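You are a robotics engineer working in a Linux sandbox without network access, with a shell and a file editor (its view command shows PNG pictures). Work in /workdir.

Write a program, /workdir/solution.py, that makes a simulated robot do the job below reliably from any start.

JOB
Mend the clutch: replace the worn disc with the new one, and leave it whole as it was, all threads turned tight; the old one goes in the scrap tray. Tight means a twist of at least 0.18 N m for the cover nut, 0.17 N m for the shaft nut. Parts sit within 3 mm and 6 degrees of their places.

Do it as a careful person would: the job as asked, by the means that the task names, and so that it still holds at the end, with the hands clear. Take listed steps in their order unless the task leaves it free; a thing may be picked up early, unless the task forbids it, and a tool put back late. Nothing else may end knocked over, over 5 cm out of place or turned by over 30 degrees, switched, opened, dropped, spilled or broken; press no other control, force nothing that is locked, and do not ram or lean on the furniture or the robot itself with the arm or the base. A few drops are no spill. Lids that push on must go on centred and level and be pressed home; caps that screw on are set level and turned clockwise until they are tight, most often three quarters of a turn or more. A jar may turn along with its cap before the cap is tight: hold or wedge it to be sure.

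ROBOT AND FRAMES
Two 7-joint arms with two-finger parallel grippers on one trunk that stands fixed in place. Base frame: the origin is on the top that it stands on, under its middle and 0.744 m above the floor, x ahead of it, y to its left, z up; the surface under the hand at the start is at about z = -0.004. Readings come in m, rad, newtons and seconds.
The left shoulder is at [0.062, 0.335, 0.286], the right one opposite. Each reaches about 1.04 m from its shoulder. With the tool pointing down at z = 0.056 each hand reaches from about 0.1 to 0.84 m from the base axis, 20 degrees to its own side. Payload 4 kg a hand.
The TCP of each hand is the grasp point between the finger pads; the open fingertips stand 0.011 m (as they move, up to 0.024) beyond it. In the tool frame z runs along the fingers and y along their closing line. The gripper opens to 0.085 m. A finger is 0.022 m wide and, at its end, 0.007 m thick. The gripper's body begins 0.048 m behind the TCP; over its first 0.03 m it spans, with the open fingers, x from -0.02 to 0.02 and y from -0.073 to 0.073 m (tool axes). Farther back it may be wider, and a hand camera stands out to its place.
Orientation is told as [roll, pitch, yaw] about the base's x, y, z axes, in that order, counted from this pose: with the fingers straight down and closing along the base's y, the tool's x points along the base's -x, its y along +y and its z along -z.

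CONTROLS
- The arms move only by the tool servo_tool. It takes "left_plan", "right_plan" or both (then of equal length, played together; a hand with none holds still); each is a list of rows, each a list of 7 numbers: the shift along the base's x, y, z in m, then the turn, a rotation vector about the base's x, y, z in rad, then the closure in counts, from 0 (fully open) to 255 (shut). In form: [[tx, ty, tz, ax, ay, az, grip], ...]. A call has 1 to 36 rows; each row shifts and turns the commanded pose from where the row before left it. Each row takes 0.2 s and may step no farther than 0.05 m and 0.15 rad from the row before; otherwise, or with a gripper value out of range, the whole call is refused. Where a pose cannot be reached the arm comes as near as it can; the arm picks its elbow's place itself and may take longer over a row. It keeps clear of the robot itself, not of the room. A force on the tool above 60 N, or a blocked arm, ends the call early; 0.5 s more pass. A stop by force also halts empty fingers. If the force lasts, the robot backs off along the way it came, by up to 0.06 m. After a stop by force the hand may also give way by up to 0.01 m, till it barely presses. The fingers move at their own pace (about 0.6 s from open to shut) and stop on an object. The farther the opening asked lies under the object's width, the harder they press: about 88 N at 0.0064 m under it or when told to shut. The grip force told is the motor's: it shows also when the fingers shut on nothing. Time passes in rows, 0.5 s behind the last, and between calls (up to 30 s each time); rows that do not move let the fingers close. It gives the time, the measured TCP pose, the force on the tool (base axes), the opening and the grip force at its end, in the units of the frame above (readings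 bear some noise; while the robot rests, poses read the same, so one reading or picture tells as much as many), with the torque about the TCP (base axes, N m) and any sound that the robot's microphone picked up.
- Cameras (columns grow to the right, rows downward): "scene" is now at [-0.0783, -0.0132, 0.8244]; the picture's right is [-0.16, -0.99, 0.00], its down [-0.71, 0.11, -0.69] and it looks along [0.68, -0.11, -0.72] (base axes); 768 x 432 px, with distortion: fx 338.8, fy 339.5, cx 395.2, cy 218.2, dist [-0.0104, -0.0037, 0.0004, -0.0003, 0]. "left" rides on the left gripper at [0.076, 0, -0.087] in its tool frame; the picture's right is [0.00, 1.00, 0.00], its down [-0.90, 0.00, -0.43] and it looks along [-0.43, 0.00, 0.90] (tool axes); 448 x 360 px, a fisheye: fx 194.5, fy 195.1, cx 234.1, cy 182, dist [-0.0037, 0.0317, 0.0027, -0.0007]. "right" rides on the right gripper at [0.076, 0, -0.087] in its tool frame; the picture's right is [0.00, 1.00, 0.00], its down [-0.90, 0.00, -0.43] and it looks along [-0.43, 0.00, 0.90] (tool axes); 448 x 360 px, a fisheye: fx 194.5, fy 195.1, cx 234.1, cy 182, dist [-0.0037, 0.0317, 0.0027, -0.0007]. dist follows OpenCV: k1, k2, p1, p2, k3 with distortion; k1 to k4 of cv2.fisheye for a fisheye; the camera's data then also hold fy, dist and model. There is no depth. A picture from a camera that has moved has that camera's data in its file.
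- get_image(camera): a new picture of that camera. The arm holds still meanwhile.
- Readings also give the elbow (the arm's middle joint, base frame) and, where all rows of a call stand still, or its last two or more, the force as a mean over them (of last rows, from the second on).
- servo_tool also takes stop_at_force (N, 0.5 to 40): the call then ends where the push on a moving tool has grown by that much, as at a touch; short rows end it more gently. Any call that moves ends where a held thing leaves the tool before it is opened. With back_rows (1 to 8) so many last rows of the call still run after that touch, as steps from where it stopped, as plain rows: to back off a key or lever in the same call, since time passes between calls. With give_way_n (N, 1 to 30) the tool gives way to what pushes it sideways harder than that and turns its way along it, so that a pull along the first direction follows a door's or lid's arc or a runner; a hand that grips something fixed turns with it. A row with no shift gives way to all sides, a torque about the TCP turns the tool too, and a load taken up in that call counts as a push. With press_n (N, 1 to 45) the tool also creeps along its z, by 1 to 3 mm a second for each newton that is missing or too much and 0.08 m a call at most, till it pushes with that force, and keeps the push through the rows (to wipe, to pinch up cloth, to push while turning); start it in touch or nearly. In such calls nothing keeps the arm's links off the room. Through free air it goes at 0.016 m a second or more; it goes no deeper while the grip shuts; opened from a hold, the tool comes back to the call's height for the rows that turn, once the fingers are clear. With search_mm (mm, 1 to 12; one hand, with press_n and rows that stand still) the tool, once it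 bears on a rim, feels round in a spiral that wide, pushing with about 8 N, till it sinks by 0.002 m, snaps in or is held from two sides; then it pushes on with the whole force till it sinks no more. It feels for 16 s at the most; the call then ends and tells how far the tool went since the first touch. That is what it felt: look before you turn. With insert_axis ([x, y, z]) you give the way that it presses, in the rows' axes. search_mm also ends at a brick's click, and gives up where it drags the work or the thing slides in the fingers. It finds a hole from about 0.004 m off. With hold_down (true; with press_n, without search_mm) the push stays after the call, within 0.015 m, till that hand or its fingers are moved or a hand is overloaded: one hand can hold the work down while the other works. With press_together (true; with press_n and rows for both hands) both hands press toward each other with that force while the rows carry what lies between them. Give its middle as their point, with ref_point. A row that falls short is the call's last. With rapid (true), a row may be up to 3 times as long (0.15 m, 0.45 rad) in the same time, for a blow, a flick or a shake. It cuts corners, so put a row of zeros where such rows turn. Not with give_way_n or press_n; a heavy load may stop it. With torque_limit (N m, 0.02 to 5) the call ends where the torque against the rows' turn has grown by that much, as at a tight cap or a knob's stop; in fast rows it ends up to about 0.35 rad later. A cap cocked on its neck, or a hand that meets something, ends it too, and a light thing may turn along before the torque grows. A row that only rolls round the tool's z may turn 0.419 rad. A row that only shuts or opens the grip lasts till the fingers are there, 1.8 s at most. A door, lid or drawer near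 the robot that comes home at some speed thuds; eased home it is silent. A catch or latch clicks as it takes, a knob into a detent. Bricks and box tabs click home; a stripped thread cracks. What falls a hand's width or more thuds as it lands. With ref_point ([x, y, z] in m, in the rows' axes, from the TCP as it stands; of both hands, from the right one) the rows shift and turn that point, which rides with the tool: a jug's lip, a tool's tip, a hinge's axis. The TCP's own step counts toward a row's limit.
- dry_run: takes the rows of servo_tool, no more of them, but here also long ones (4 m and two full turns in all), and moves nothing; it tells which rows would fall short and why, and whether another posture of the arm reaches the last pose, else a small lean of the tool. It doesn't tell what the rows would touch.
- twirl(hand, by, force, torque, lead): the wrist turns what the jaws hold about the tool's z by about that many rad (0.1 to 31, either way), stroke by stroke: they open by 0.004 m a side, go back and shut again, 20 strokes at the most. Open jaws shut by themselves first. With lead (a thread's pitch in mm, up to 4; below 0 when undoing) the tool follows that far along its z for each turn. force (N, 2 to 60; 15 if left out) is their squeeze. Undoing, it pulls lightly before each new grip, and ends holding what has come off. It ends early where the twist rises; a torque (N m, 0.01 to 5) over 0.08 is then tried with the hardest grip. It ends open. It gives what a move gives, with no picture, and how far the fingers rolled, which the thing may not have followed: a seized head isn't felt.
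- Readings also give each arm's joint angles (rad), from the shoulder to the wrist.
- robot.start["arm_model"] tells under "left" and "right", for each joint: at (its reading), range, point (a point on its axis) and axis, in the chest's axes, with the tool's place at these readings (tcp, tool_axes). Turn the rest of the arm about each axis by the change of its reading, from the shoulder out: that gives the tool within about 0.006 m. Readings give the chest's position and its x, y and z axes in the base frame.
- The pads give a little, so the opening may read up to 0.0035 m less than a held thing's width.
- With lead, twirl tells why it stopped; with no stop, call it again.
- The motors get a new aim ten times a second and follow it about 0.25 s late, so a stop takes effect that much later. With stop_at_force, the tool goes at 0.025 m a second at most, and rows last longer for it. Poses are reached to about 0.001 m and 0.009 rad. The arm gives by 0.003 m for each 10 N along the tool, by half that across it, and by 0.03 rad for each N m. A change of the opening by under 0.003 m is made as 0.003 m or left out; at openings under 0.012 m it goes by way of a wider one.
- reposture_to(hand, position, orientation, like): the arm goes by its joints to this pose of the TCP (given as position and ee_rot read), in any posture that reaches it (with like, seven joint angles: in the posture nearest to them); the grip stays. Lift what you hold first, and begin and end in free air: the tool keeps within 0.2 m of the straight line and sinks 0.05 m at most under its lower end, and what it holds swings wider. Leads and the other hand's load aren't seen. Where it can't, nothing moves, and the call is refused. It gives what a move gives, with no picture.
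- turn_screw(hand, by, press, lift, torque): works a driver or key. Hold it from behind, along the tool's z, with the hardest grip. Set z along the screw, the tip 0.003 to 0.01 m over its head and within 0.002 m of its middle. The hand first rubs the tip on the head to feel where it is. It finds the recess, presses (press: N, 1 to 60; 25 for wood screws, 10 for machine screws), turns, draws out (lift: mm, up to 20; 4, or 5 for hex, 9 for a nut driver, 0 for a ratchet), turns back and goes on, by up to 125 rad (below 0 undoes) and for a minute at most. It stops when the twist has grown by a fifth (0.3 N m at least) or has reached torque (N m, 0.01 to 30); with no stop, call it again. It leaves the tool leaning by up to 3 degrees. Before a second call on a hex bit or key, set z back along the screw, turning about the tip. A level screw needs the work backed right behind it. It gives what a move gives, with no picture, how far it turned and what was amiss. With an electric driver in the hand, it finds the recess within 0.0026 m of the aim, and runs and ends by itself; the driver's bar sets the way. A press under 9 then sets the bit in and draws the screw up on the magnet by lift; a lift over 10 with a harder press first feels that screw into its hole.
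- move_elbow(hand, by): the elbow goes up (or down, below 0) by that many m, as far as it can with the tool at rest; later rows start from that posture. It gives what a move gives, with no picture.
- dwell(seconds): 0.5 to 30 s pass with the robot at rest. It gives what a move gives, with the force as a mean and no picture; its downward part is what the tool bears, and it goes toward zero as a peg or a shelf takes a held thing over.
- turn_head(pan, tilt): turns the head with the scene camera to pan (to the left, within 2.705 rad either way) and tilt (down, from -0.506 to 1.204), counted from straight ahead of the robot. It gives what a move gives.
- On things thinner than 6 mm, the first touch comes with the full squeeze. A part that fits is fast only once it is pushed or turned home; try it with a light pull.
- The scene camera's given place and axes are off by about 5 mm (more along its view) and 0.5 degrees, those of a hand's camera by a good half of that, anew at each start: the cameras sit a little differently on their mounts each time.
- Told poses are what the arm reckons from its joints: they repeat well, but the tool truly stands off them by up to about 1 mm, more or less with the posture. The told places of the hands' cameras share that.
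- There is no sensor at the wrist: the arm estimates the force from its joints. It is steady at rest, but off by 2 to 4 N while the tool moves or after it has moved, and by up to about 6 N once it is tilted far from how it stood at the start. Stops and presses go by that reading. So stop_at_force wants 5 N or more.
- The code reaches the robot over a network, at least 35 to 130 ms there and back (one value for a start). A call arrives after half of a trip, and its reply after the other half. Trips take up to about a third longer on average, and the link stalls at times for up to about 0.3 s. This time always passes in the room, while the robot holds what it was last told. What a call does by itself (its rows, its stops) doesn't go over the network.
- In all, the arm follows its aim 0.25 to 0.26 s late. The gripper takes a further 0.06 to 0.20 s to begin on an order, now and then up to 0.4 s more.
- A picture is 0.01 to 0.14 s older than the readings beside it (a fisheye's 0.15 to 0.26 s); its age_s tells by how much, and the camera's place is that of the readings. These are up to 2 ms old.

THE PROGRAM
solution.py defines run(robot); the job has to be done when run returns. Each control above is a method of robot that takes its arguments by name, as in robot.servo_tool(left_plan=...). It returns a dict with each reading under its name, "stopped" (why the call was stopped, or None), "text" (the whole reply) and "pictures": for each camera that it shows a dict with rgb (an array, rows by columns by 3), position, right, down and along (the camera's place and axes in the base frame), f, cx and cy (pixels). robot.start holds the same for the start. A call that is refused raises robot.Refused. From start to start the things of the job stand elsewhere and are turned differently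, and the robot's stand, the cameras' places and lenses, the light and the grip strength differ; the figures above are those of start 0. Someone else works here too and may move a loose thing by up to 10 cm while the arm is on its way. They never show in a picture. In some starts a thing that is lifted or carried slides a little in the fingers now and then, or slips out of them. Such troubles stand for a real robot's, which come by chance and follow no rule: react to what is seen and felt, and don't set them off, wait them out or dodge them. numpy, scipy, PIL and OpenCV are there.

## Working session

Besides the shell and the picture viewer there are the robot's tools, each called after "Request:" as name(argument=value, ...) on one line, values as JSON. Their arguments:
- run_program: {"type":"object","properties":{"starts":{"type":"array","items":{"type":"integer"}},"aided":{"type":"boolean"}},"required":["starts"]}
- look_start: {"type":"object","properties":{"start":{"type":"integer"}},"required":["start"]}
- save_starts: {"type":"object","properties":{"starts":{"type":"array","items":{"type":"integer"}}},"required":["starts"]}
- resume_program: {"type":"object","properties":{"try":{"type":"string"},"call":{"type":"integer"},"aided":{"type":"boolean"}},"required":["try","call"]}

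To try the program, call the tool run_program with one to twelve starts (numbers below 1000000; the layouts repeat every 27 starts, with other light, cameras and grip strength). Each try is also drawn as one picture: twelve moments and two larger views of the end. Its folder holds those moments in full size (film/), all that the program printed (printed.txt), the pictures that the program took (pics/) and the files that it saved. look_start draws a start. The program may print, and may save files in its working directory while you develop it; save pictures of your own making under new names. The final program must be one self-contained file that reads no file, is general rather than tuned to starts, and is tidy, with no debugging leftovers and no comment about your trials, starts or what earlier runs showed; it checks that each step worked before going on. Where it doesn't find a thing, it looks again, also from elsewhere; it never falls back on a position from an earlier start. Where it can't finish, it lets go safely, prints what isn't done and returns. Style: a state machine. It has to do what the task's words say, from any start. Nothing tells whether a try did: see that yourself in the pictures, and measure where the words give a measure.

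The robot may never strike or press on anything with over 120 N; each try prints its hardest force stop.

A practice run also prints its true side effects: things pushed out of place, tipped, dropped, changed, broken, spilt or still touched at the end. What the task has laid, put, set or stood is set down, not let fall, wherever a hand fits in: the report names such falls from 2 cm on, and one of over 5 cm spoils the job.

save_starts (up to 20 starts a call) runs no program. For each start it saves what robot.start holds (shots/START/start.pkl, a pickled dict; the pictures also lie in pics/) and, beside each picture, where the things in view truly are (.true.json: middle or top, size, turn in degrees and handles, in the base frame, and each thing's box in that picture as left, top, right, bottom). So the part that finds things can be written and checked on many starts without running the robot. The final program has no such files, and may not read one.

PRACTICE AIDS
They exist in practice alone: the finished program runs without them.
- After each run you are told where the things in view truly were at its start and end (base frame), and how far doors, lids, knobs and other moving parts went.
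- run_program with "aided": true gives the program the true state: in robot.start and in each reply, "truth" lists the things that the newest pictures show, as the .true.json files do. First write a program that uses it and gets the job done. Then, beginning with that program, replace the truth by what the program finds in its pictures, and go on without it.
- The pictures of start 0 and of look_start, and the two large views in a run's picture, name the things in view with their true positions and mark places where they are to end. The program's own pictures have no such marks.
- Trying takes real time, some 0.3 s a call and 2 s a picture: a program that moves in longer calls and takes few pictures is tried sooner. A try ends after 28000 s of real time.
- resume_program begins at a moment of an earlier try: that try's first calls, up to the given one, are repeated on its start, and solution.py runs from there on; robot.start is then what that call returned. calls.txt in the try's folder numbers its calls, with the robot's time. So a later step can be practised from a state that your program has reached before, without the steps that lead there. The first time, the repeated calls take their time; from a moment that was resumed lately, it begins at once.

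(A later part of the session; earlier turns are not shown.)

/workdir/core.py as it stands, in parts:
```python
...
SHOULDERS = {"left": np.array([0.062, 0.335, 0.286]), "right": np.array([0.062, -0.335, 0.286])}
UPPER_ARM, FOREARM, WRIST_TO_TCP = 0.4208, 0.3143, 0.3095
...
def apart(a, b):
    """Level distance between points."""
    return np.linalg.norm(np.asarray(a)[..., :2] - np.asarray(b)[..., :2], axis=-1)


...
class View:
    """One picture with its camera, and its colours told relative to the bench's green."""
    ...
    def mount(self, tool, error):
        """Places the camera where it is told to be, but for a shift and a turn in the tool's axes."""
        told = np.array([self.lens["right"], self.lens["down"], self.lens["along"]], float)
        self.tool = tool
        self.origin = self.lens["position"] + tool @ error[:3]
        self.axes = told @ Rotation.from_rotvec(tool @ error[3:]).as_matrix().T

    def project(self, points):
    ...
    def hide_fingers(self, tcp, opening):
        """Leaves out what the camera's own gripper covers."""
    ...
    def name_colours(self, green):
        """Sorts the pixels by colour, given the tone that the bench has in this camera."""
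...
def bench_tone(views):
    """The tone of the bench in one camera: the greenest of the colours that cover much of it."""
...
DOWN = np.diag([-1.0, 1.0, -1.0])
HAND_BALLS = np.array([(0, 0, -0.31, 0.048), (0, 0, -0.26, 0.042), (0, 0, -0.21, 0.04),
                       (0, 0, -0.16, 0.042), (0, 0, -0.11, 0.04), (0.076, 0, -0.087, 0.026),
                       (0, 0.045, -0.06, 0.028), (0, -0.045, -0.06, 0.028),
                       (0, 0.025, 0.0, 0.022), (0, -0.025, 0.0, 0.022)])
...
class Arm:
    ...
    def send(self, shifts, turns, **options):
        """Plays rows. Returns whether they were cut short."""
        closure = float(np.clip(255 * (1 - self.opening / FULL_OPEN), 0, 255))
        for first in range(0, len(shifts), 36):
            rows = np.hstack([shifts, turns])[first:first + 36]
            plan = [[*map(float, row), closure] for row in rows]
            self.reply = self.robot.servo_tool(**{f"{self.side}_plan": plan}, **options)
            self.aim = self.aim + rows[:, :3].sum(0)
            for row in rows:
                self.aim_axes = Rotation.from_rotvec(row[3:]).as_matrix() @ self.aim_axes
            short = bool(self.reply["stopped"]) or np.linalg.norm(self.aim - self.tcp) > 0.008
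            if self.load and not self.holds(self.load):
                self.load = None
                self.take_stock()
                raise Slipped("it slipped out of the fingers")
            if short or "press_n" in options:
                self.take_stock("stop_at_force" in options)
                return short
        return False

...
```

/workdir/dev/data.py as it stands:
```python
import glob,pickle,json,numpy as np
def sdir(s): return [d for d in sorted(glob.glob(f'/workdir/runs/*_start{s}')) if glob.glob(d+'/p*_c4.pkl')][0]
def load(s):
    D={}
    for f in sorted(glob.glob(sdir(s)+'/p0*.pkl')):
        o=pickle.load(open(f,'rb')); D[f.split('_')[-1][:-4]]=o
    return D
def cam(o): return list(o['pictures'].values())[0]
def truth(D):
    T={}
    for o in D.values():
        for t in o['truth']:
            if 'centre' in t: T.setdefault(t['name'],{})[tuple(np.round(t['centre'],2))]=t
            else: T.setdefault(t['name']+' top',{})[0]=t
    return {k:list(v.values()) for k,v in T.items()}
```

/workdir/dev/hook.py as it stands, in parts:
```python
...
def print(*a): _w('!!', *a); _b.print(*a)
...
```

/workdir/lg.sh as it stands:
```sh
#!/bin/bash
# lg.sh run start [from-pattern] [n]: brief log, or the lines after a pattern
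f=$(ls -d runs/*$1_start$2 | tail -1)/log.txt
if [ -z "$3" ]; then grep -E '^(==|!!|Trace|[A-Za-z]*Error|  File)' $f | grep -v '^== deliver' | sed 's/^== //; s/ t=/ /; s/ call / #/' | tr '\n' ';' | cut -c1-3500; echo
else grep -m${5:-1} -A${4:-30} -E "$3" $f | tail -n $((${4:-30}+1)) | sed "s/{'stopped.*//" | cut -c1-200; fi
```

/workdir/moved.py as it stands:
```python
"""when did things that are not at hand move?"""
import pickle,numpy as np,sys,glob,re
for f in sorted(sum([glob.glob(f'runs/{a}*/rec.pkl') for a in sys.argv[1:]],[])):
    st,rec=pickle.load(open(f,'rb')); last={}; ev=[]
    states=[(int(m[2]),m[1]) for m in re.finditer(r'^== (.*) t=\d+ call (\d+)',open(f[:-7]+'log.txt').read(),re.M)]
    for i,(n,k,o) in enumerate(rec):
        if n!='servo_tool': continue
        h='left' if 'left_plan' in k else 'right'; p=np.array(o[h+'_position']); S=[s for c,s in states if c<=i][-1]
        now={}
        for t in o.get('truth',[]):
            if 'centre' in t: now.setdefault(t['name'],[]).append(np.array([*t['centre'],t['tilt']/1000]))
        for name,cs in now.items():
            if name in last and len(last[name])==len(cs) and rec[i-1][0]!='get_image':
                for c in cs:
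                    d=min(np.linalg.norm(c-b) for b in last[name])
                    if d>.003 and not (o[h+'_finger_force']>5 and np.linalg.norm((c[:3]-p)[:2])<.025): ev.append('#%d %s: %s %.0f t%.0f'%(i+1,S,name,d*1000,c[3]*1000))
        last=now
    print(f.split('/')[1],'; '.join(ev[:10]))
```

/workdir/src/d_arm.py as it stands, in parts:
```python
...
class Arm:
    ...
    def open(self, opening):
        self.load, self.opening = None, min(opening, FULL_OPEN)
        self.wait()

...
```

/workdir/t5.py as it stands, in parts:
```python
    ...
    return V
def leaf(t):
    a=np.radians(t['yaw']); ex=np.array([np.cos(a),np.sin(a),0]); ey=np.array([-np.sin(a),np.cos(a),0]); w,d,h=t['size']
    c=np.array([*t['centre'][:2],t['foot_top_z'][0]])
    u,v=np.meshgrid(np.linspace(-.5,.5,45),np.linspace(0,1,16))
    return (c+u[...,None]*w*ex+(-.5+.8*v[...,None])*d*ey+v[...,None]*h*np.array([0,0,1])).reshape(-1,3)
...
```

```bash
cd /workdir && sed -i 's/if d>.003 and not/if .0035<d<.3 and not/' moved.py; ./lg.sh 016 12 '== park spacer' 9;  ./lg.sh 016 12 '== park cover nut' 9; python3 - <<'E'
import pickle,numpy as np
st,rec=pickle.load(open('/workdir/runs/016_start12/rec.pkl','rb')); l=None
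for i,(n,k,o) in enumerate(rec):
    t=[t for t in o.get('truth',[]) if t['name']=='belt pulley']
    if t and i>150 and (t[0]['centre'],t[0]['yaw'])!=l: l=t[0]['centre'],t[0]['yaw']; print(i+1,l,t[0]['tilt'],o.get('right_position'))
E
```

```text
== park spacer t=298 call 167
#168 r z25.3 > [676.3 -248.1 183.7] F-0,-0,1 Tz0.15 w25.6 g30 T[676 -249 159] y87 t0
#169 r [40.0 -320.2 0.3] r-0.48 > [716.2 -569.2 184.5] F-2,0,1 Tz0.25 w25.6 g30 T[716 -570 159] y59 t0
#170 r z-111.2 > [716.5 -568.2 73.2] F-1,1,-0 Tz-0.04 w25.6 g30 T[716 -568 48] y59 t0
#171 r z-27.0 > [717.0 -569.4 48.5] F-1,1,2 Tz-0.06 w25.6 g30 T[717 -570 23] y59 t0
#172 r z-40.0 stop_a=6> [716.7 -568.4 17.4] F0,1,1 Tz0.01 w25.6 g30 T[716 -569 -7] y59 t0 stopped in row 9: TOUCH
#173 r > [716.7 -568.4 17.3] F0,1,0 Tz0.02 w40.8 g0
#174 r z30.0 > [715.9 -568.1 48.0] F0,-0,0 Tz-0.12 w40.8 g0
#175 r z-0.3 > [715.6 -568.3 47.6] F-0,0,0 Tz-0.13 w40.8 g0
== take_off cover nut t=309 call 175
== park cover nut t=433 call 234
#235 r z99.2 > [680.4 -173.9 201.4] F-1,-0,2 Tz0.04 w24.0 g32 T[680 -174 165] y87 t0
#236 r [-84.3 -414.4 -0.8] r-3.60 > [596.4 -588.6 199.7] F-1,2,0 Tz0.10 w24.0 g31 T[597 -589 163] y-119 t0
#237 r z-117.6 > [596.8 -588.5 82.5] F0,0,1 Tz0.23 w24.0 g32 T[597 -589 46] y-119 t1
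#238 r z-27.2 > [596.8 -587.9 56.1] F-1,1,1 Tz0.07 w24.0 g32 T[597 -589 20] y-119 t1
#239 r z-40.0 stop_a=6> [596.3 -588.5 45.6] F1,0,1 Tz0.00 w24.0 g32 T[597 -589 9] y-119 t0 stopped in row 4: TOUCH
#240 r > [596.4 -588.4 45.5] F1,0,1 Tz-0.01 w38.1 g0 T[545 -592 -7] y-55 t180
#241 r z30.0 > [595.4 -588.9 76.2] F0,0,-1 Tz0.16 w38.1 g0
#242 r z-0.3 > [595.6 -588.9 75.7] F0,0,-0 Tz0.16 w38.1 g0
== take_off cover nut t=447 call 242
152 ([0.657, -0.529, 0.056], 61.0) 1 [0.657, -0.5286, 0.0718]
153 ([0.656, -0.529, 0.028], 61.0) 0 [0.6559, -0.5285, 0.0436]
154 ([0.656, -0.529, 0.001], 61.0) 0 [0.6559, -0.5287, 0.0166]
175 ([0.627, -0.585, 0.001], 59.0) 0 [0.7156, -0.5683, 0.0476]
590 ([0.627, -0.594, 0.001], 42.0) 0 [0.6073, -0.5724, 0.0311]
605 ([0.627, -0.595, 0.001], 43.0) 0 [0.6072, -0.5825, 0.032]
657 ([0.627, -0.595, 0.001], 42.0) 0 [0.6063, -0.5852, 0.0319]
```

```bash
cd /workdir && cat > ds.py <<'E'
"""views with truth from recorded runs"""
import pickle,glob,re,sys
exec(open('/workdir/core.py').read())
NAMES={'pulley':'belt pulley','spacer':'spacer collar','cover':'clutch cover','spring':'clutch spring'}
def shots(*pats,want=lambda state,name:True):
    for f in sorted(sum([glob.glob(f'/workdir/runs/{a}/rec.pkl' if '_' in a else f'/workdir/runs/{a}_*/rec.pkl') for a in pats],[])):
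        st,rec=pickle.load(open(f,'rb')); log=open(f[:-7]+'log.txt').read()
        states=[(int(m[3]),m[1],m[2]) for m in re.finditer(r'^== (\w+) (.*) t=\d+ call (\d+)',log,re.M)]
        sizes=re.findall(r'size ([\d.]+) \[(.*?)\] \[(.*?)\]',log)
        if not sizes: continue
        size=float(sizes[-1][0]); axis,err=(np.array(x.split(),float)/1000 for x in sizes[-1][1:]); green={}; pend=[]; last=st; worker=None
        for i,(n,k,o) in enumerate(rec):
            if n!='get_image': last=o; continue
            c=k['camera']; _,S,name=[s for s in states if s[0]<=i][-1]
            if S=='measure': worker=c
            if S!='survey' and not want(S,name): continue
            p=dict(o['pictures'][c]); p['rgb']=cv2.imdecode(p['rgb'],1); v=View(p); v.cam=c
            if c!='scene':
                v.tcp=np.array(last[c+'_position']); v.opening=last[c+'_opening']; v.mount(Rotation.from_euler('xyz',last[c+'_ee_rot']).as_matrix()@DOWN,err if c==worker else np.zeros(6)); v.hide_fingers(v.tcp,v.opening)
            v.run=f.split('/')[-2]; v.call=i+1; v.state=S; v.name=name; v.size=size; v.axis=axis; v.truth=[t for t in o.get('truth',[]) if 'centre' in t]
            if S=='survey': pend.append(v); continue
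            if not green:
                green={c:bench_tone([w for w in pend if w.cam==c]) for c in('scene','left','right')}
                for w in pend:
                    if want('survey',''): w.name_colours(green[w.cam]); yield w
            v.green=green[c]; v.name_colours(green[c]); yield v
def true_of(v,name=None):
    ts=[t for t in v.truth if t['name']==NAMES.get(name or v.name,name or v.name)]
    return min(ts,key=lambda t:apart(t['centre'],v.tcp)) if ts else None
def crop(v,p,half,px=150,im=None):
    u=v.project(np.array(p,float)); h=half*v.lens['f']/np.linalg.norm(p-v.origin); k=px/2/h
    return cv2.warpAffine(v.lens['rgb'][...,::-1] if im is None else im,np.array([[k,0,px/2-k*u[0]],[0,k,px/2-k*u[1]]]),(px,px),flags=cv2.INTER_CUBIC)
def sheet(ims,cols,f='/workdir/v/a.png'):
    ims=ims+[ims[0]*0]*(-len(ims)%cols); cv2.imwrite(f,np.vstack([np.hstack(ims[i:i+cols]) for i in range(0,len(ims),cols)]))
E
cat > /tmp/a.py <<'E'
exec(open('ds.py').read())
R={}
for v in shots('016',want=lambda s,n:s in('pick_up',)):
    t=true_of(v)
    if t and v.opening>.08: R.setdefault(v.name,{}).setdefault(v.run,crop(v,np.array(t['centre']),max(t['size'])*.5+.014))
ims=[]
for k in R: ims+=list(R[k].values())[:5]
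sheet(ims,8)
E
python3 /tmp/a.py
```

```text
(no output)
```

View /workdir/v/a.png

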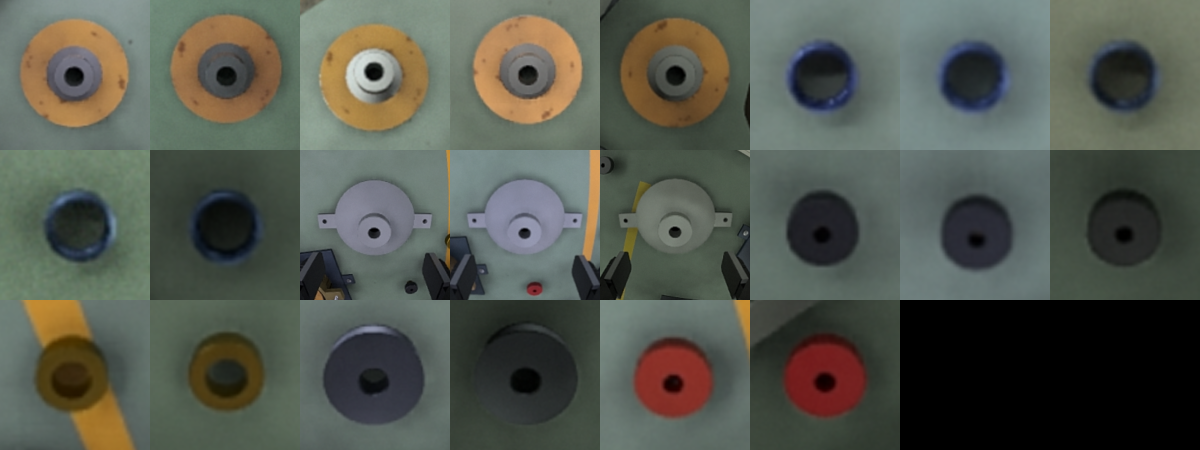

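```bash
cd /workdir && cat > clr.py <<'E'
"""true clearance to leaflets at the ends of calls, with the real elbow"""
import pickle,glob,sys,re
exec(open('/workdir/core.py').read())
src=open('t5.py').read(); exec(src[src.index('def leaf'):src.index('DISC=')])
from scipy.spatial import cKDTree
for f in sorted(sum([glob.glob(f'runs/{a}*/rec.pkl') for a in sys.argv[1:]],[])):
    st,rec=pickle.load(open(f,'rb')); L={}
    states=[(int(m[2]),m[1]) for m in re.finditer(r'^== (.*) t=\d+ call (\d+)',open(f[:-7]+'log.txt').read(),re.M)]
    for n,k,o in rec:
        for t in o.get('truth',[]):
            if t['name']=='leaflet': L[tuple(t['centre'])]=t
    if not L: continue
    tree=cKDTree(np.vstack([leaf(t) for t in L.values()])); W={}; sw=(0,0)
    for i,(n,k,o) in enumerate(rec):
        if n!='servo_tool': continue
        h='left' if 'left_plan' in k else 'right'; p=np.array(o[h+'_position']); A=Rotation.from_euler('xyz',o[h+'_ee_rot']).as_matrix()@DOWN
        e=np.array(o[h+'_elbow']); w=p-WRIST_TO_TCP*A[:,2]; s=SHOULDERS[h]
        c=np.vstack([[s+t*(e-s) for t in(.55,.7,.85,1)],[e+t*(w-e) for t in np.arange(1,8)/8],p+HAND_BALLS[:,:3]@A.T]); r=np.concatenate([[.048]*4,np.linspace(.047,.04,7),HAND_BALLS[:,3]])
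        g=tree.query(c)[0]-r; S=[x for cc,x in states if cc<=i][-1]
        if g.min()<W.get(S,(9,))[0]: W[S]=(g.min(),i+1,g.argmin())
    print(f.split('/')[1],len(L),'leaflets;','; '.join('%s %.0f #%d b%d'%(S,1000*v[0],v[1],v[2]) for S,v in sorted(W.items(),key=lambda x:x[1])[:3]))
E
python3 clr.py 016; python3 - <<'E'
import pickle
exec(open('/workdir/core.py').read())
st,rec=pickle.load(open('/workdir/runs/016_start2/rec.pkl','rb'))
for i in list(range(338,364)):
    n,k,o=rec[i-1]
    if n=='servo_tool' and abs(np.array(k['left_plan'])[:,:3]).sum()>.001:
        A=Rotation.from_euler('xyz',o['left_ee_rot']).as_matrix()@DOWN; w=o['left_position']-WRIST_TO_TCP*A[:,2]
        print(i,np.round(o['left_joint angles'],2),o['left_elbow'],'span %.3f'%np.linalg.norm(w-SHOULDERS['left']),np.round(np.array(k['left_plan'])[:,:3].sum(0),3),o['left_position'],[l for l in o['text'].split('\n') if not l.startswith(('left','right','time','chest','head'))])
E
```

```text
016_start0 9 leaflets; scrap worn disc 24 #352 b8; pick_up pulley 27 #727 b1; pick_up new disc 34 #363 b10
016_start12 4 leaflets; scrap worn disc 36 #360 b11; measure  39 #53 b18; park shaft nut 48 #137 b19
016_start2 5 leaflets; pick_up new disc -0 #344 b7; recover new disc -0 #345 b7; measure  39 #53 b18
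016_start25 4 leaflets; park shaft nut 42 #154 b20; park cover nut 47 #292 b8; park spacer 49 #190 b20
016_start3 4 leaflets; park shaft nut 33 #122 b2; measure  38 #53 b18; pick_up new disc 38 #377 b9
016_start7 4 leaflets; pick_up cover nut 42 #696 b18; tighten cover nut 42 #695 b18; measure  42 #59 b16
338 [-0.02  0.98 -0.21  0.27 -0.33  1.22  0.67] [0.408, 0.3411, 0.5229] span 0.726 [ 0.666 -0.555 -0.   ] [0.88, 0.1709, 0.4194] []
339 [-0.04  1.41 -0.32  0.4  -0.4   0.75  1.02] [0.4751, 0.3529, 0.3529] span 0.718 [ 0.074 -0.001 -0.34 ] [0.9544, 0.1693, 0.0812] []
343 [-0.03  1.5  -0.32  0.32 -0.4   0.74  1.04] [0.479, 0.3469, 0.3181] span 0.723 [ 0.005 -0.005 -0.039] [0.9584, 0.1641, 0.0422] []
344 [-0.03  1.52 -0.33  0.3  -0.4   0.74  1.06] [0.4801, 0.347, 0.3091] span 0.725 [ 0.     0.    -0.017] [0.9616, 0.1651, 0.0347] ['the left forearm leant on something, up to 14 N']
346 [-0.03  1.48 -0.32  0.34 -0.39  0.74  1.03] [0.4779, 0.3491, 0.327] span 0.722 [0.   0.   0.03] [0.9576, 0.1654, 0.0515] ['the left forearm leant on something, up to 14 N']
348 [-0.03  1.43 -0.31  0.34 -0.39  0.78  1.  ] [0.476, 0.3478, 0.3459] span 0.722 [0.   0.   0.03] [0.9592, 0.1651, 0.0852] []
349 [-0.03  1.43 -0.31  0.36 -0.39  0.76  1.  ] [0.4759, 0.349, 0.3468] span 0.721 [-0.     0.    -0.002] [0.9583, 0.1649, 0.0823] []
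351 [ 0.09  1.33 -0.08  0.49 -0.31  0.63  0.56] [0.4679, 0.3, 0.3859] span 0.712 [ 0.    -0.004 -0.   ] [0.9589, 0.1607, 0.0825] []
352 [ 0.09  1.34 -0.08  0.49 -0.31  0.63  0.57] [0.4683, 0.3001, 0.385] span 0.712 [-0.     0.    -0.001] [0.959, 0.161, 0.0814] []
356 [ 0.08  1.38 -0.1   0.5  -0.31  0.57  0.6 ] [0.4721, 0.3012, 0.3648] span 0.711 [-0.001 -0.    -0.038] [0.9578, 0.1606, 0.0429] []
357 [ 0.08  1.41 -0.11  0.49 -0.31  0.55  0.61] [0.4741, 0.301, 0.3529] span 0.712 [ 0.     0.    -0.017] [0.9581, 0.1606, 0.0258] []
361 [ 0.08  1.38 -0.1   0.5  -0.31  0.58  0.59] [0.472, 0.3009, 0.368] span 0.711 [-0.    0.    0.02] [0.959, 0.1614, 0.0508] []
362 [ 0.1   1.02 -0.03  0.3  -0.24  1.11  0.38] [0.418, 0.3, 0.5049] span 0.726 [-0.048  0.005  0.307] [0.9096, 0.1664, 0.3568] []
363 [-1.56 -0.06 -0.1   2.05 -0.53  1.71  2.41] [0.054, 0.3049, 0.706] span 0.389 [-0.681  0.26  -0.001] [0.2291, 0.427, 0.3524] []
```

```bash
cd /workdir && wc -l src/*.py && cat src/a_head.py src/b_vision.py
```

```text
   60 src/a_head.py
  182 src/b_vision.py
   75 src/c_room.py
  244 src/d_arm.py
   68 src/e_parts.py
  672 src/f_job.py
 1301 total
"""Mend the clutch: swap its worn disc for the new one and put it together again.

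A state machine (class Job) surveys the bench, measures the clutch by sight and touch, takes it
apart, lays the worn disc in the scrap tray, fits the new one, builds the clutch up again and
turns its three nuts tight. Units are m, rad and N; places are in the robot's base frame.
"""
from dataclasses import dataclass, replace

import cv2
import numpy as np
from scipy import ndimage
from scipy.optimize import least_squares
from scipy.spatial.transform import Rotation

UP = np.array([0.0, 0.0, 1.0])

# The robot.
SHOULDERS = {"left": np.array([0.062, 0.335, 0.286]), "right": np.array([0.062, -0.335, 0.286])}
UPPER_ARM, FOREARM, WRIST_TO_TCP = 0.4208, 0.3143, 0.3095
REACH = (0.255, 0.726)          # from the shoulder to the wrist
WRIST_BEND = 1.98               # greatest angle between forearm and tool
ROLL = 2.9                      # greatest roll of the tool, either way
FULL_OPEN, FINGER_WIDTH = 0.085, 0.022
POSTS = [(0.0, 0.0, 0.055, 1.0), (0.06, 0.33, 0.06, 0.35), (0.06, -0.33, 0.06, 0.35)]

# The clutch at its nominal size, heights above the bench; its true size is measured.
STUD_RADIUS, SHAFT_TOP, PULLEY_TOP, NUT_TOP, COVER_NUT_TOP = 0.080, 0.141, 0.128, 0.144, 0.0755
LEAN = 0.47                     # tilt of the tool that lets the shaft pass beside the palm
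SEATED, TIGHT_ENOUGH, TIGHT = 0.15, 0.24, 0.38      # twists; well over what the job asks, as the reading is coarse

# The bench.
CLUTTER_TOP = 0.28              # the bench is mapped up to this height
GOOD_CLEARANCE = 0.03


class Trouble(Exception):
    """A step did not work."""


def unit(angle):
    """Level unit vectors at the given angles."""
    angle = np.asarray(angle, float)
    return np.stack([np.cos(angle), np.sin(angle), np.zeros_like(angle)], -1)


def apart(a, b):
    """Level distance between points."""
    return np.linalg.norm(np.asarray(a)[..., :2] - np.asarray(b)[..., :2], axis=-1)


def level_grid(centre, half_x, half_y, step):
    """Points on a level rectangle around centre."""
    x, y = (np.arange(-round(h / step), round(h / step) + 1) * step for h in (half_x, half_y))
    return np.stack(np.meshgrid(x, y, [0.0], indexing="ij"), -1)[:, :, 0] + centre


def finger_tip(opening):
    """How far the finger tips stand beyond the TCP."""
    return np.sqrt(0.0575 ** 2 - (0.037 - (FULL_OPEN - opening) / 2) ** 2) - 0.033


# ---------------------------------------------------------------------------------- pictures

BENCH_GRID = level_grid([0.5, 0.0, 0.0], 0.5, 0.8, 0.01)


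class View:
    """One picture with its camera, and its colours told relative to the bench's green."""

    def __init__(self, picture):
        self.lens = picture
        self.mount(np.eye(3), np.zeros(6))
        rgb = picture["rgb"].astype(np.float32)
        self.sharp = np.log(cv2.GaussianBlur(rgb, (0, 0), 0.6) + 12)
        red, green, blue = np.moveaxis(np.log(cv2.GaussianBlur(rgb, (0, 0), 1.2) + 2), -1, 0)
        self.tone = np.dstack([red - green, blue - green, (red + green + blue) / 3])
        self.seen = np.ones(rgb.shape[:2], np.uint8)
        self.masks = {}

    def mount(self, tool, error):
        """Places the camera where it is told to be, but for a shift and a turn in the tool's axes."""
        told = np.array([self.lens["right"], self.lens["down"], self.lens["along"]], float)
        self.tool = tool
        self.origin = self.lens["position"] + tool @ error[:3]
        self.axes = told @ Rotation.from_rotvec(tool @ error[3:]).as_matrix().T

    def project(self, points):
        x, y, z = np.moveaxis((points - self.origin) @ self.axes.T, -1, 0)
        lens, k = self.lens, self.lens["dist"]
        if lens["model"] == "fisheye":
            r = np.maximum(np.hypot(x, y), 1e-9)
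            angle = np.minimum(np.arctan2(r, z), 1.6)
            gain = angle * np.polyval([*k[::-1], 1], angle ** 2) / r
        else:
            z = np.maximum(z, 0.5 * np.hypot(x, y) + 1e-9)
            gain = np.polyval([k[4], k[1], k[0], 1], (x * x + y * y) / (z * z)) / z
        return np.stack([lens["cx"] + lens["f"] * x * gain, lens["cy"] + lens["fy"] * y * gain], -1)

    def sample(self, image, points):
        """The image's values where the points appear; zero outside of it."""
        pixels = self.project(points).astype(np.float32).reshape(-1, points.shape[-2], 2)
        values = cv2.remap(image, pixels, None, cv2.INTER_LINEAR)
        return values.reshape(points.shape[:-1] + image.shape[2:])

    def hide_fingers(self, tcp, opening):
        """Leaves out what the camera's own gripper covers."""
        for side in (-1, 1):
            outline = [(opening / 2, finger_tip(opening)), (opening / 2 + 0.011, finger_tip(opening)),
                       (opening / 2 + 0.022, -0.015), (0.07, -0.055), (0.0, -0.055)]
            corners = [(x, side * y, z) for x in (-0.014, 0.016) for y, z in outline]
            pixels = self.project(tcp + np.array(corners) @ self.tool.T).astype(np.int32)
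            cv2.fillConvexPoly(self.seen, cv2.convexHull(pixels), 0)

    def name_colours(self, green):
        """Sorts the pixels by colour, given the tone that the bench has in this camera."""
        a, b, light = np.moveaxis(self.tone - green, -1, 0)
        lit = (self.tone[..., 2] > 2.6) & (self.seen > 0)
        bench = (a + b < 0.08) & (a + b > -0.3) & (abs(a - b) < 0.14) & (light > -1.5) & (light < 1.0)
        strength, hue = np.hypot(a - 0.09, b - 0.1), np.degrees(np.arctan2(b - 0.1, a - 0.09))
        masks = {"bench": bench,
                 "red": (strength > 0.3) & (hue > -32) & (hue < 35),
                 "amber": (strength > 0.2) & (hue > -85) & (hue < -32),
                 "blue": (strength > 0.22) & (hue > 70) & (hue < 170),
                 "grey": (strength < 0.35) & ~bench}
        self.masks = {name: (mask & lit).astype(np.float32) for name, mask in masks.items()}

    def edge_strength(self, centres, circles):
        """How well circles (radius, height) around each centre lie on edges of the picture."""
        outward = unit(np.linspace(0, 2 * np.pi, 36, endpoint=False))
        pixel = np.linalg.norm(centres.reshape(-1, 3)[0] - self.origin) / self.lens["f"]
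        total = 0.0
        for radius, height in circles:
            inner, outer = (self.sample(self.sharp, centres[..., None, :] + height * UP + r * outward)
                            for r in (radius - 0.8 * pixel, radius + 0.8 * pixel))
            step = np.linalg.norm(outer - inner, axis=-1)
            total = total + (step / (step + 0.5)).mean(-1)
        return total / len(circles)

    def fit_circles(self, guess, circles, reach):
        """The centre within reach of guess, and as high, where the circles fit best."""
        for half, step in ((reach, 0.0008), (0.001, 0.0001)):
            centres = level_grid(guess, half, half, step).reshape(-1, 3)
            guess = centres[self.edge_strength(centres, circles).argmax()]
        return guess


def bench_tone(views):
    """The tone of the bench in one camera: the greenest of the colours that cover much of it."""
    tones = np.concatenate([view.sample(view.tone, BENCH_GRID).reshape(-1, 3) for view in views])
    tones = tones[tones[:, 2] > 3.4]
    counts, edges, _ = np.histogram2d(*tones[:, :2].T, bins=60, range=[(-0.6, 0.3)] * 2)
    counts = ndimage.gaussian_filter(counts, 1)
    peaks = np.argwhere((counts == ndimage.maximum_filter(counts, 5)) & (counts > 0.2 * counts.max()))
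    tone = edges[peaks[peaks.sum(1).argmin()]] + (edges[1] - edges[0]) / 2
    for _ in range(3):
        green = np.median(tones[apart(tones, tone) < 0.04], axis=0)
        tone = green[:2]
    return green


def match_rings(views, rings, centre, half_x, half_y, step, reach=np.inf):
    """Where on a level rectangle a pattern shows best in the two best views: (place, score).

    The pattern is a list of rings (colour, weight, inner radius, outer radius, height).
    """
    grid = level_grid(centre, half_x, half_y, step)
    scores = np.zeros((len(views),) + grid.shape[:2], np.float32)
    for colour, weight, inner, outer, height in rings:
        radii = apart(level_grid(np.zeros(3), outer, outer, step), np.zeros(3))
        kernel = ((radii >= inner) & (radii <= outer)).astype(np.float32)
        for score, view in zip(scores, views):
            shown = view.sample(view.masks[colour], grid + height * UP)
            score += weight * cv2.filter2D(shown, -1, kernel / kernel.sum(), borderType=cv2.BORDER_CONSTANT)
    total = np.where(apart(grid, centre) < reach, np.sort(scores, axis=0)[-2:].mean(0), -1)
    return grid.reshape(-1, 3)[total.argmax()], float(total.max())


CLUTCH_RINGS = [("red", 0.7, 0.003, 0.012, 0.136), ("red", -1.0, 0.022, 0.04, 0.136),
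                ("grey", 0.3, 0.03, 0.055, 0.06), ("amber", -0.5, 0.0, 0.045, 0.1),
                ("bench", -0.5, 0.0, 0.05, 0.06), ("bench", 0.3, 0.11, 0.14, 0.0)]
SHAFT_NUT_FACE, COVER_NUT_FACE = [(0.0153, 0.0), (0.0042, 0.0)], [(0.0124, 0.0), (0.003, 0.0)]
TRAY_RINGS = [("red", 1.0, 0.0, 0.066, 0.01), ("red", -1.0, 0.105, 0.125, 0.01)]


def fit_tray(view, guess, sides):
    """The middle and side of the red square near guess. What is hidden counts neither way."""
    evidence, step = view.masks["red"] - view.masks["bench"], 0.002
    square = level_grid(np.zeros(3), 0.21, 0.21, step)
    best = (0.0, guess, sides[0])
    for yaw in np.radians(np.arange(0, 90, 5)):
        grid = square @ Rotation.from_rotvec(yaw * UP).as_matrix() + guess
        shown = view.sample(evidence, grid + 0.014 * UP)
        for side in sides:
            cells = int(side / step) | 1
            sums = cv2.boxFilter(shown, -1, (cells, cells), normalize=False, borderType=cv2.BORDER_CONSTANT)
            if sums.max() > best[0]:
                best = (sums.max(), grid.reshape(-1, 3)[sums.argmax()], side)
    area, middle, side = best
    return (middle, side) if area * step ** 2 > 0.12 * side ** 2 else (None, None)


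def find_studs(views, axis):
    """The two cover nuts' tops, as first guesses, from views of the clutch around the shaft nut's top."""
    spokes = np.arange(0.88, 1.08, 0.01)[:, None, None] * unit(np.radians(np.arange(0, 180, 1.0)))
    sizes = np.linalg.norm(spokes, axis=-1, keepdims=True)
    pairs = axis + sizes * (COVER_NUT_TOP - NUT_TOP) * UP + STUD_RADIUS * np.stack([spokes, -spokes])
    score = sum(view.edge_strength(pairs, COVER_NUT_FACE) for view in views).sum(0)
    return pairs.reshape(2, -1, 3)[:, score.argmax()]


def adjust(views, points, faces, reach):
    """Fits points (tops of round faces) and the camera's error to views from one hand's camera.

    Returns the points, the error, and by how many pixels the middling sighting is still off.
    """
    pixels = np.array([[view.project(view.fit_circles(point, face, reach)) for point, face in zip(points, faces)]
                       for view in views])

    def misfit(unknowns):
        for view in views:
            view.mount(view.tool, unknowns[:6])
        off = np.array([view.project(unknowns[6:].reshape(-1, 3)) for view in views]) - pixels
        return np.concatenate([off.ravel() / 0.4, unknowns[:3] / 0.004, unknowns[3:6] / 0.007])

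    fit = least_squares(misfit, np.concatenate([np.zeros(6), np.ravel(points)]), loss="soft_l1", x_scale=0.001)
    return fit.x[6:].reshape(-1, 3), fit.x[:6], 0.4 * np.median(abs(misfit(fit.x)[:-6]))


def find_ears(view, place, cover):
    """The level direction in which the ears of the cover at place point."""
    angles = np.radians(np.arange(0, 180, 1.0))
    radii = np.linspace(cover.skirt + 0.005, cover.ears - 0.003, 6)
    points = place + SKIRT * UP + np.concatenate([radii, -radii])[:, None] * unit(angles)[:, None]
    return angles[ndimage.gaussian_filter1d(view.sample(view.masks["grey"], points).mean(1), 4, mode="wrap").argmax()]


def find_ear_holes(view, place, angle, size):
    """The direction of the line through the holes in the cover's ears, which is near angle."""
    a, b = (view.fit_circles(place + SKIRT * UP + way * STUD_RADIUS * size * unit(angle), [(0.0038 * size, 0.0)], 0.006)
            for way in (-1, 1))
    return angle + np.arcsin(np.cross(unit(angle), b - a)[2] / apart(a, b))
```

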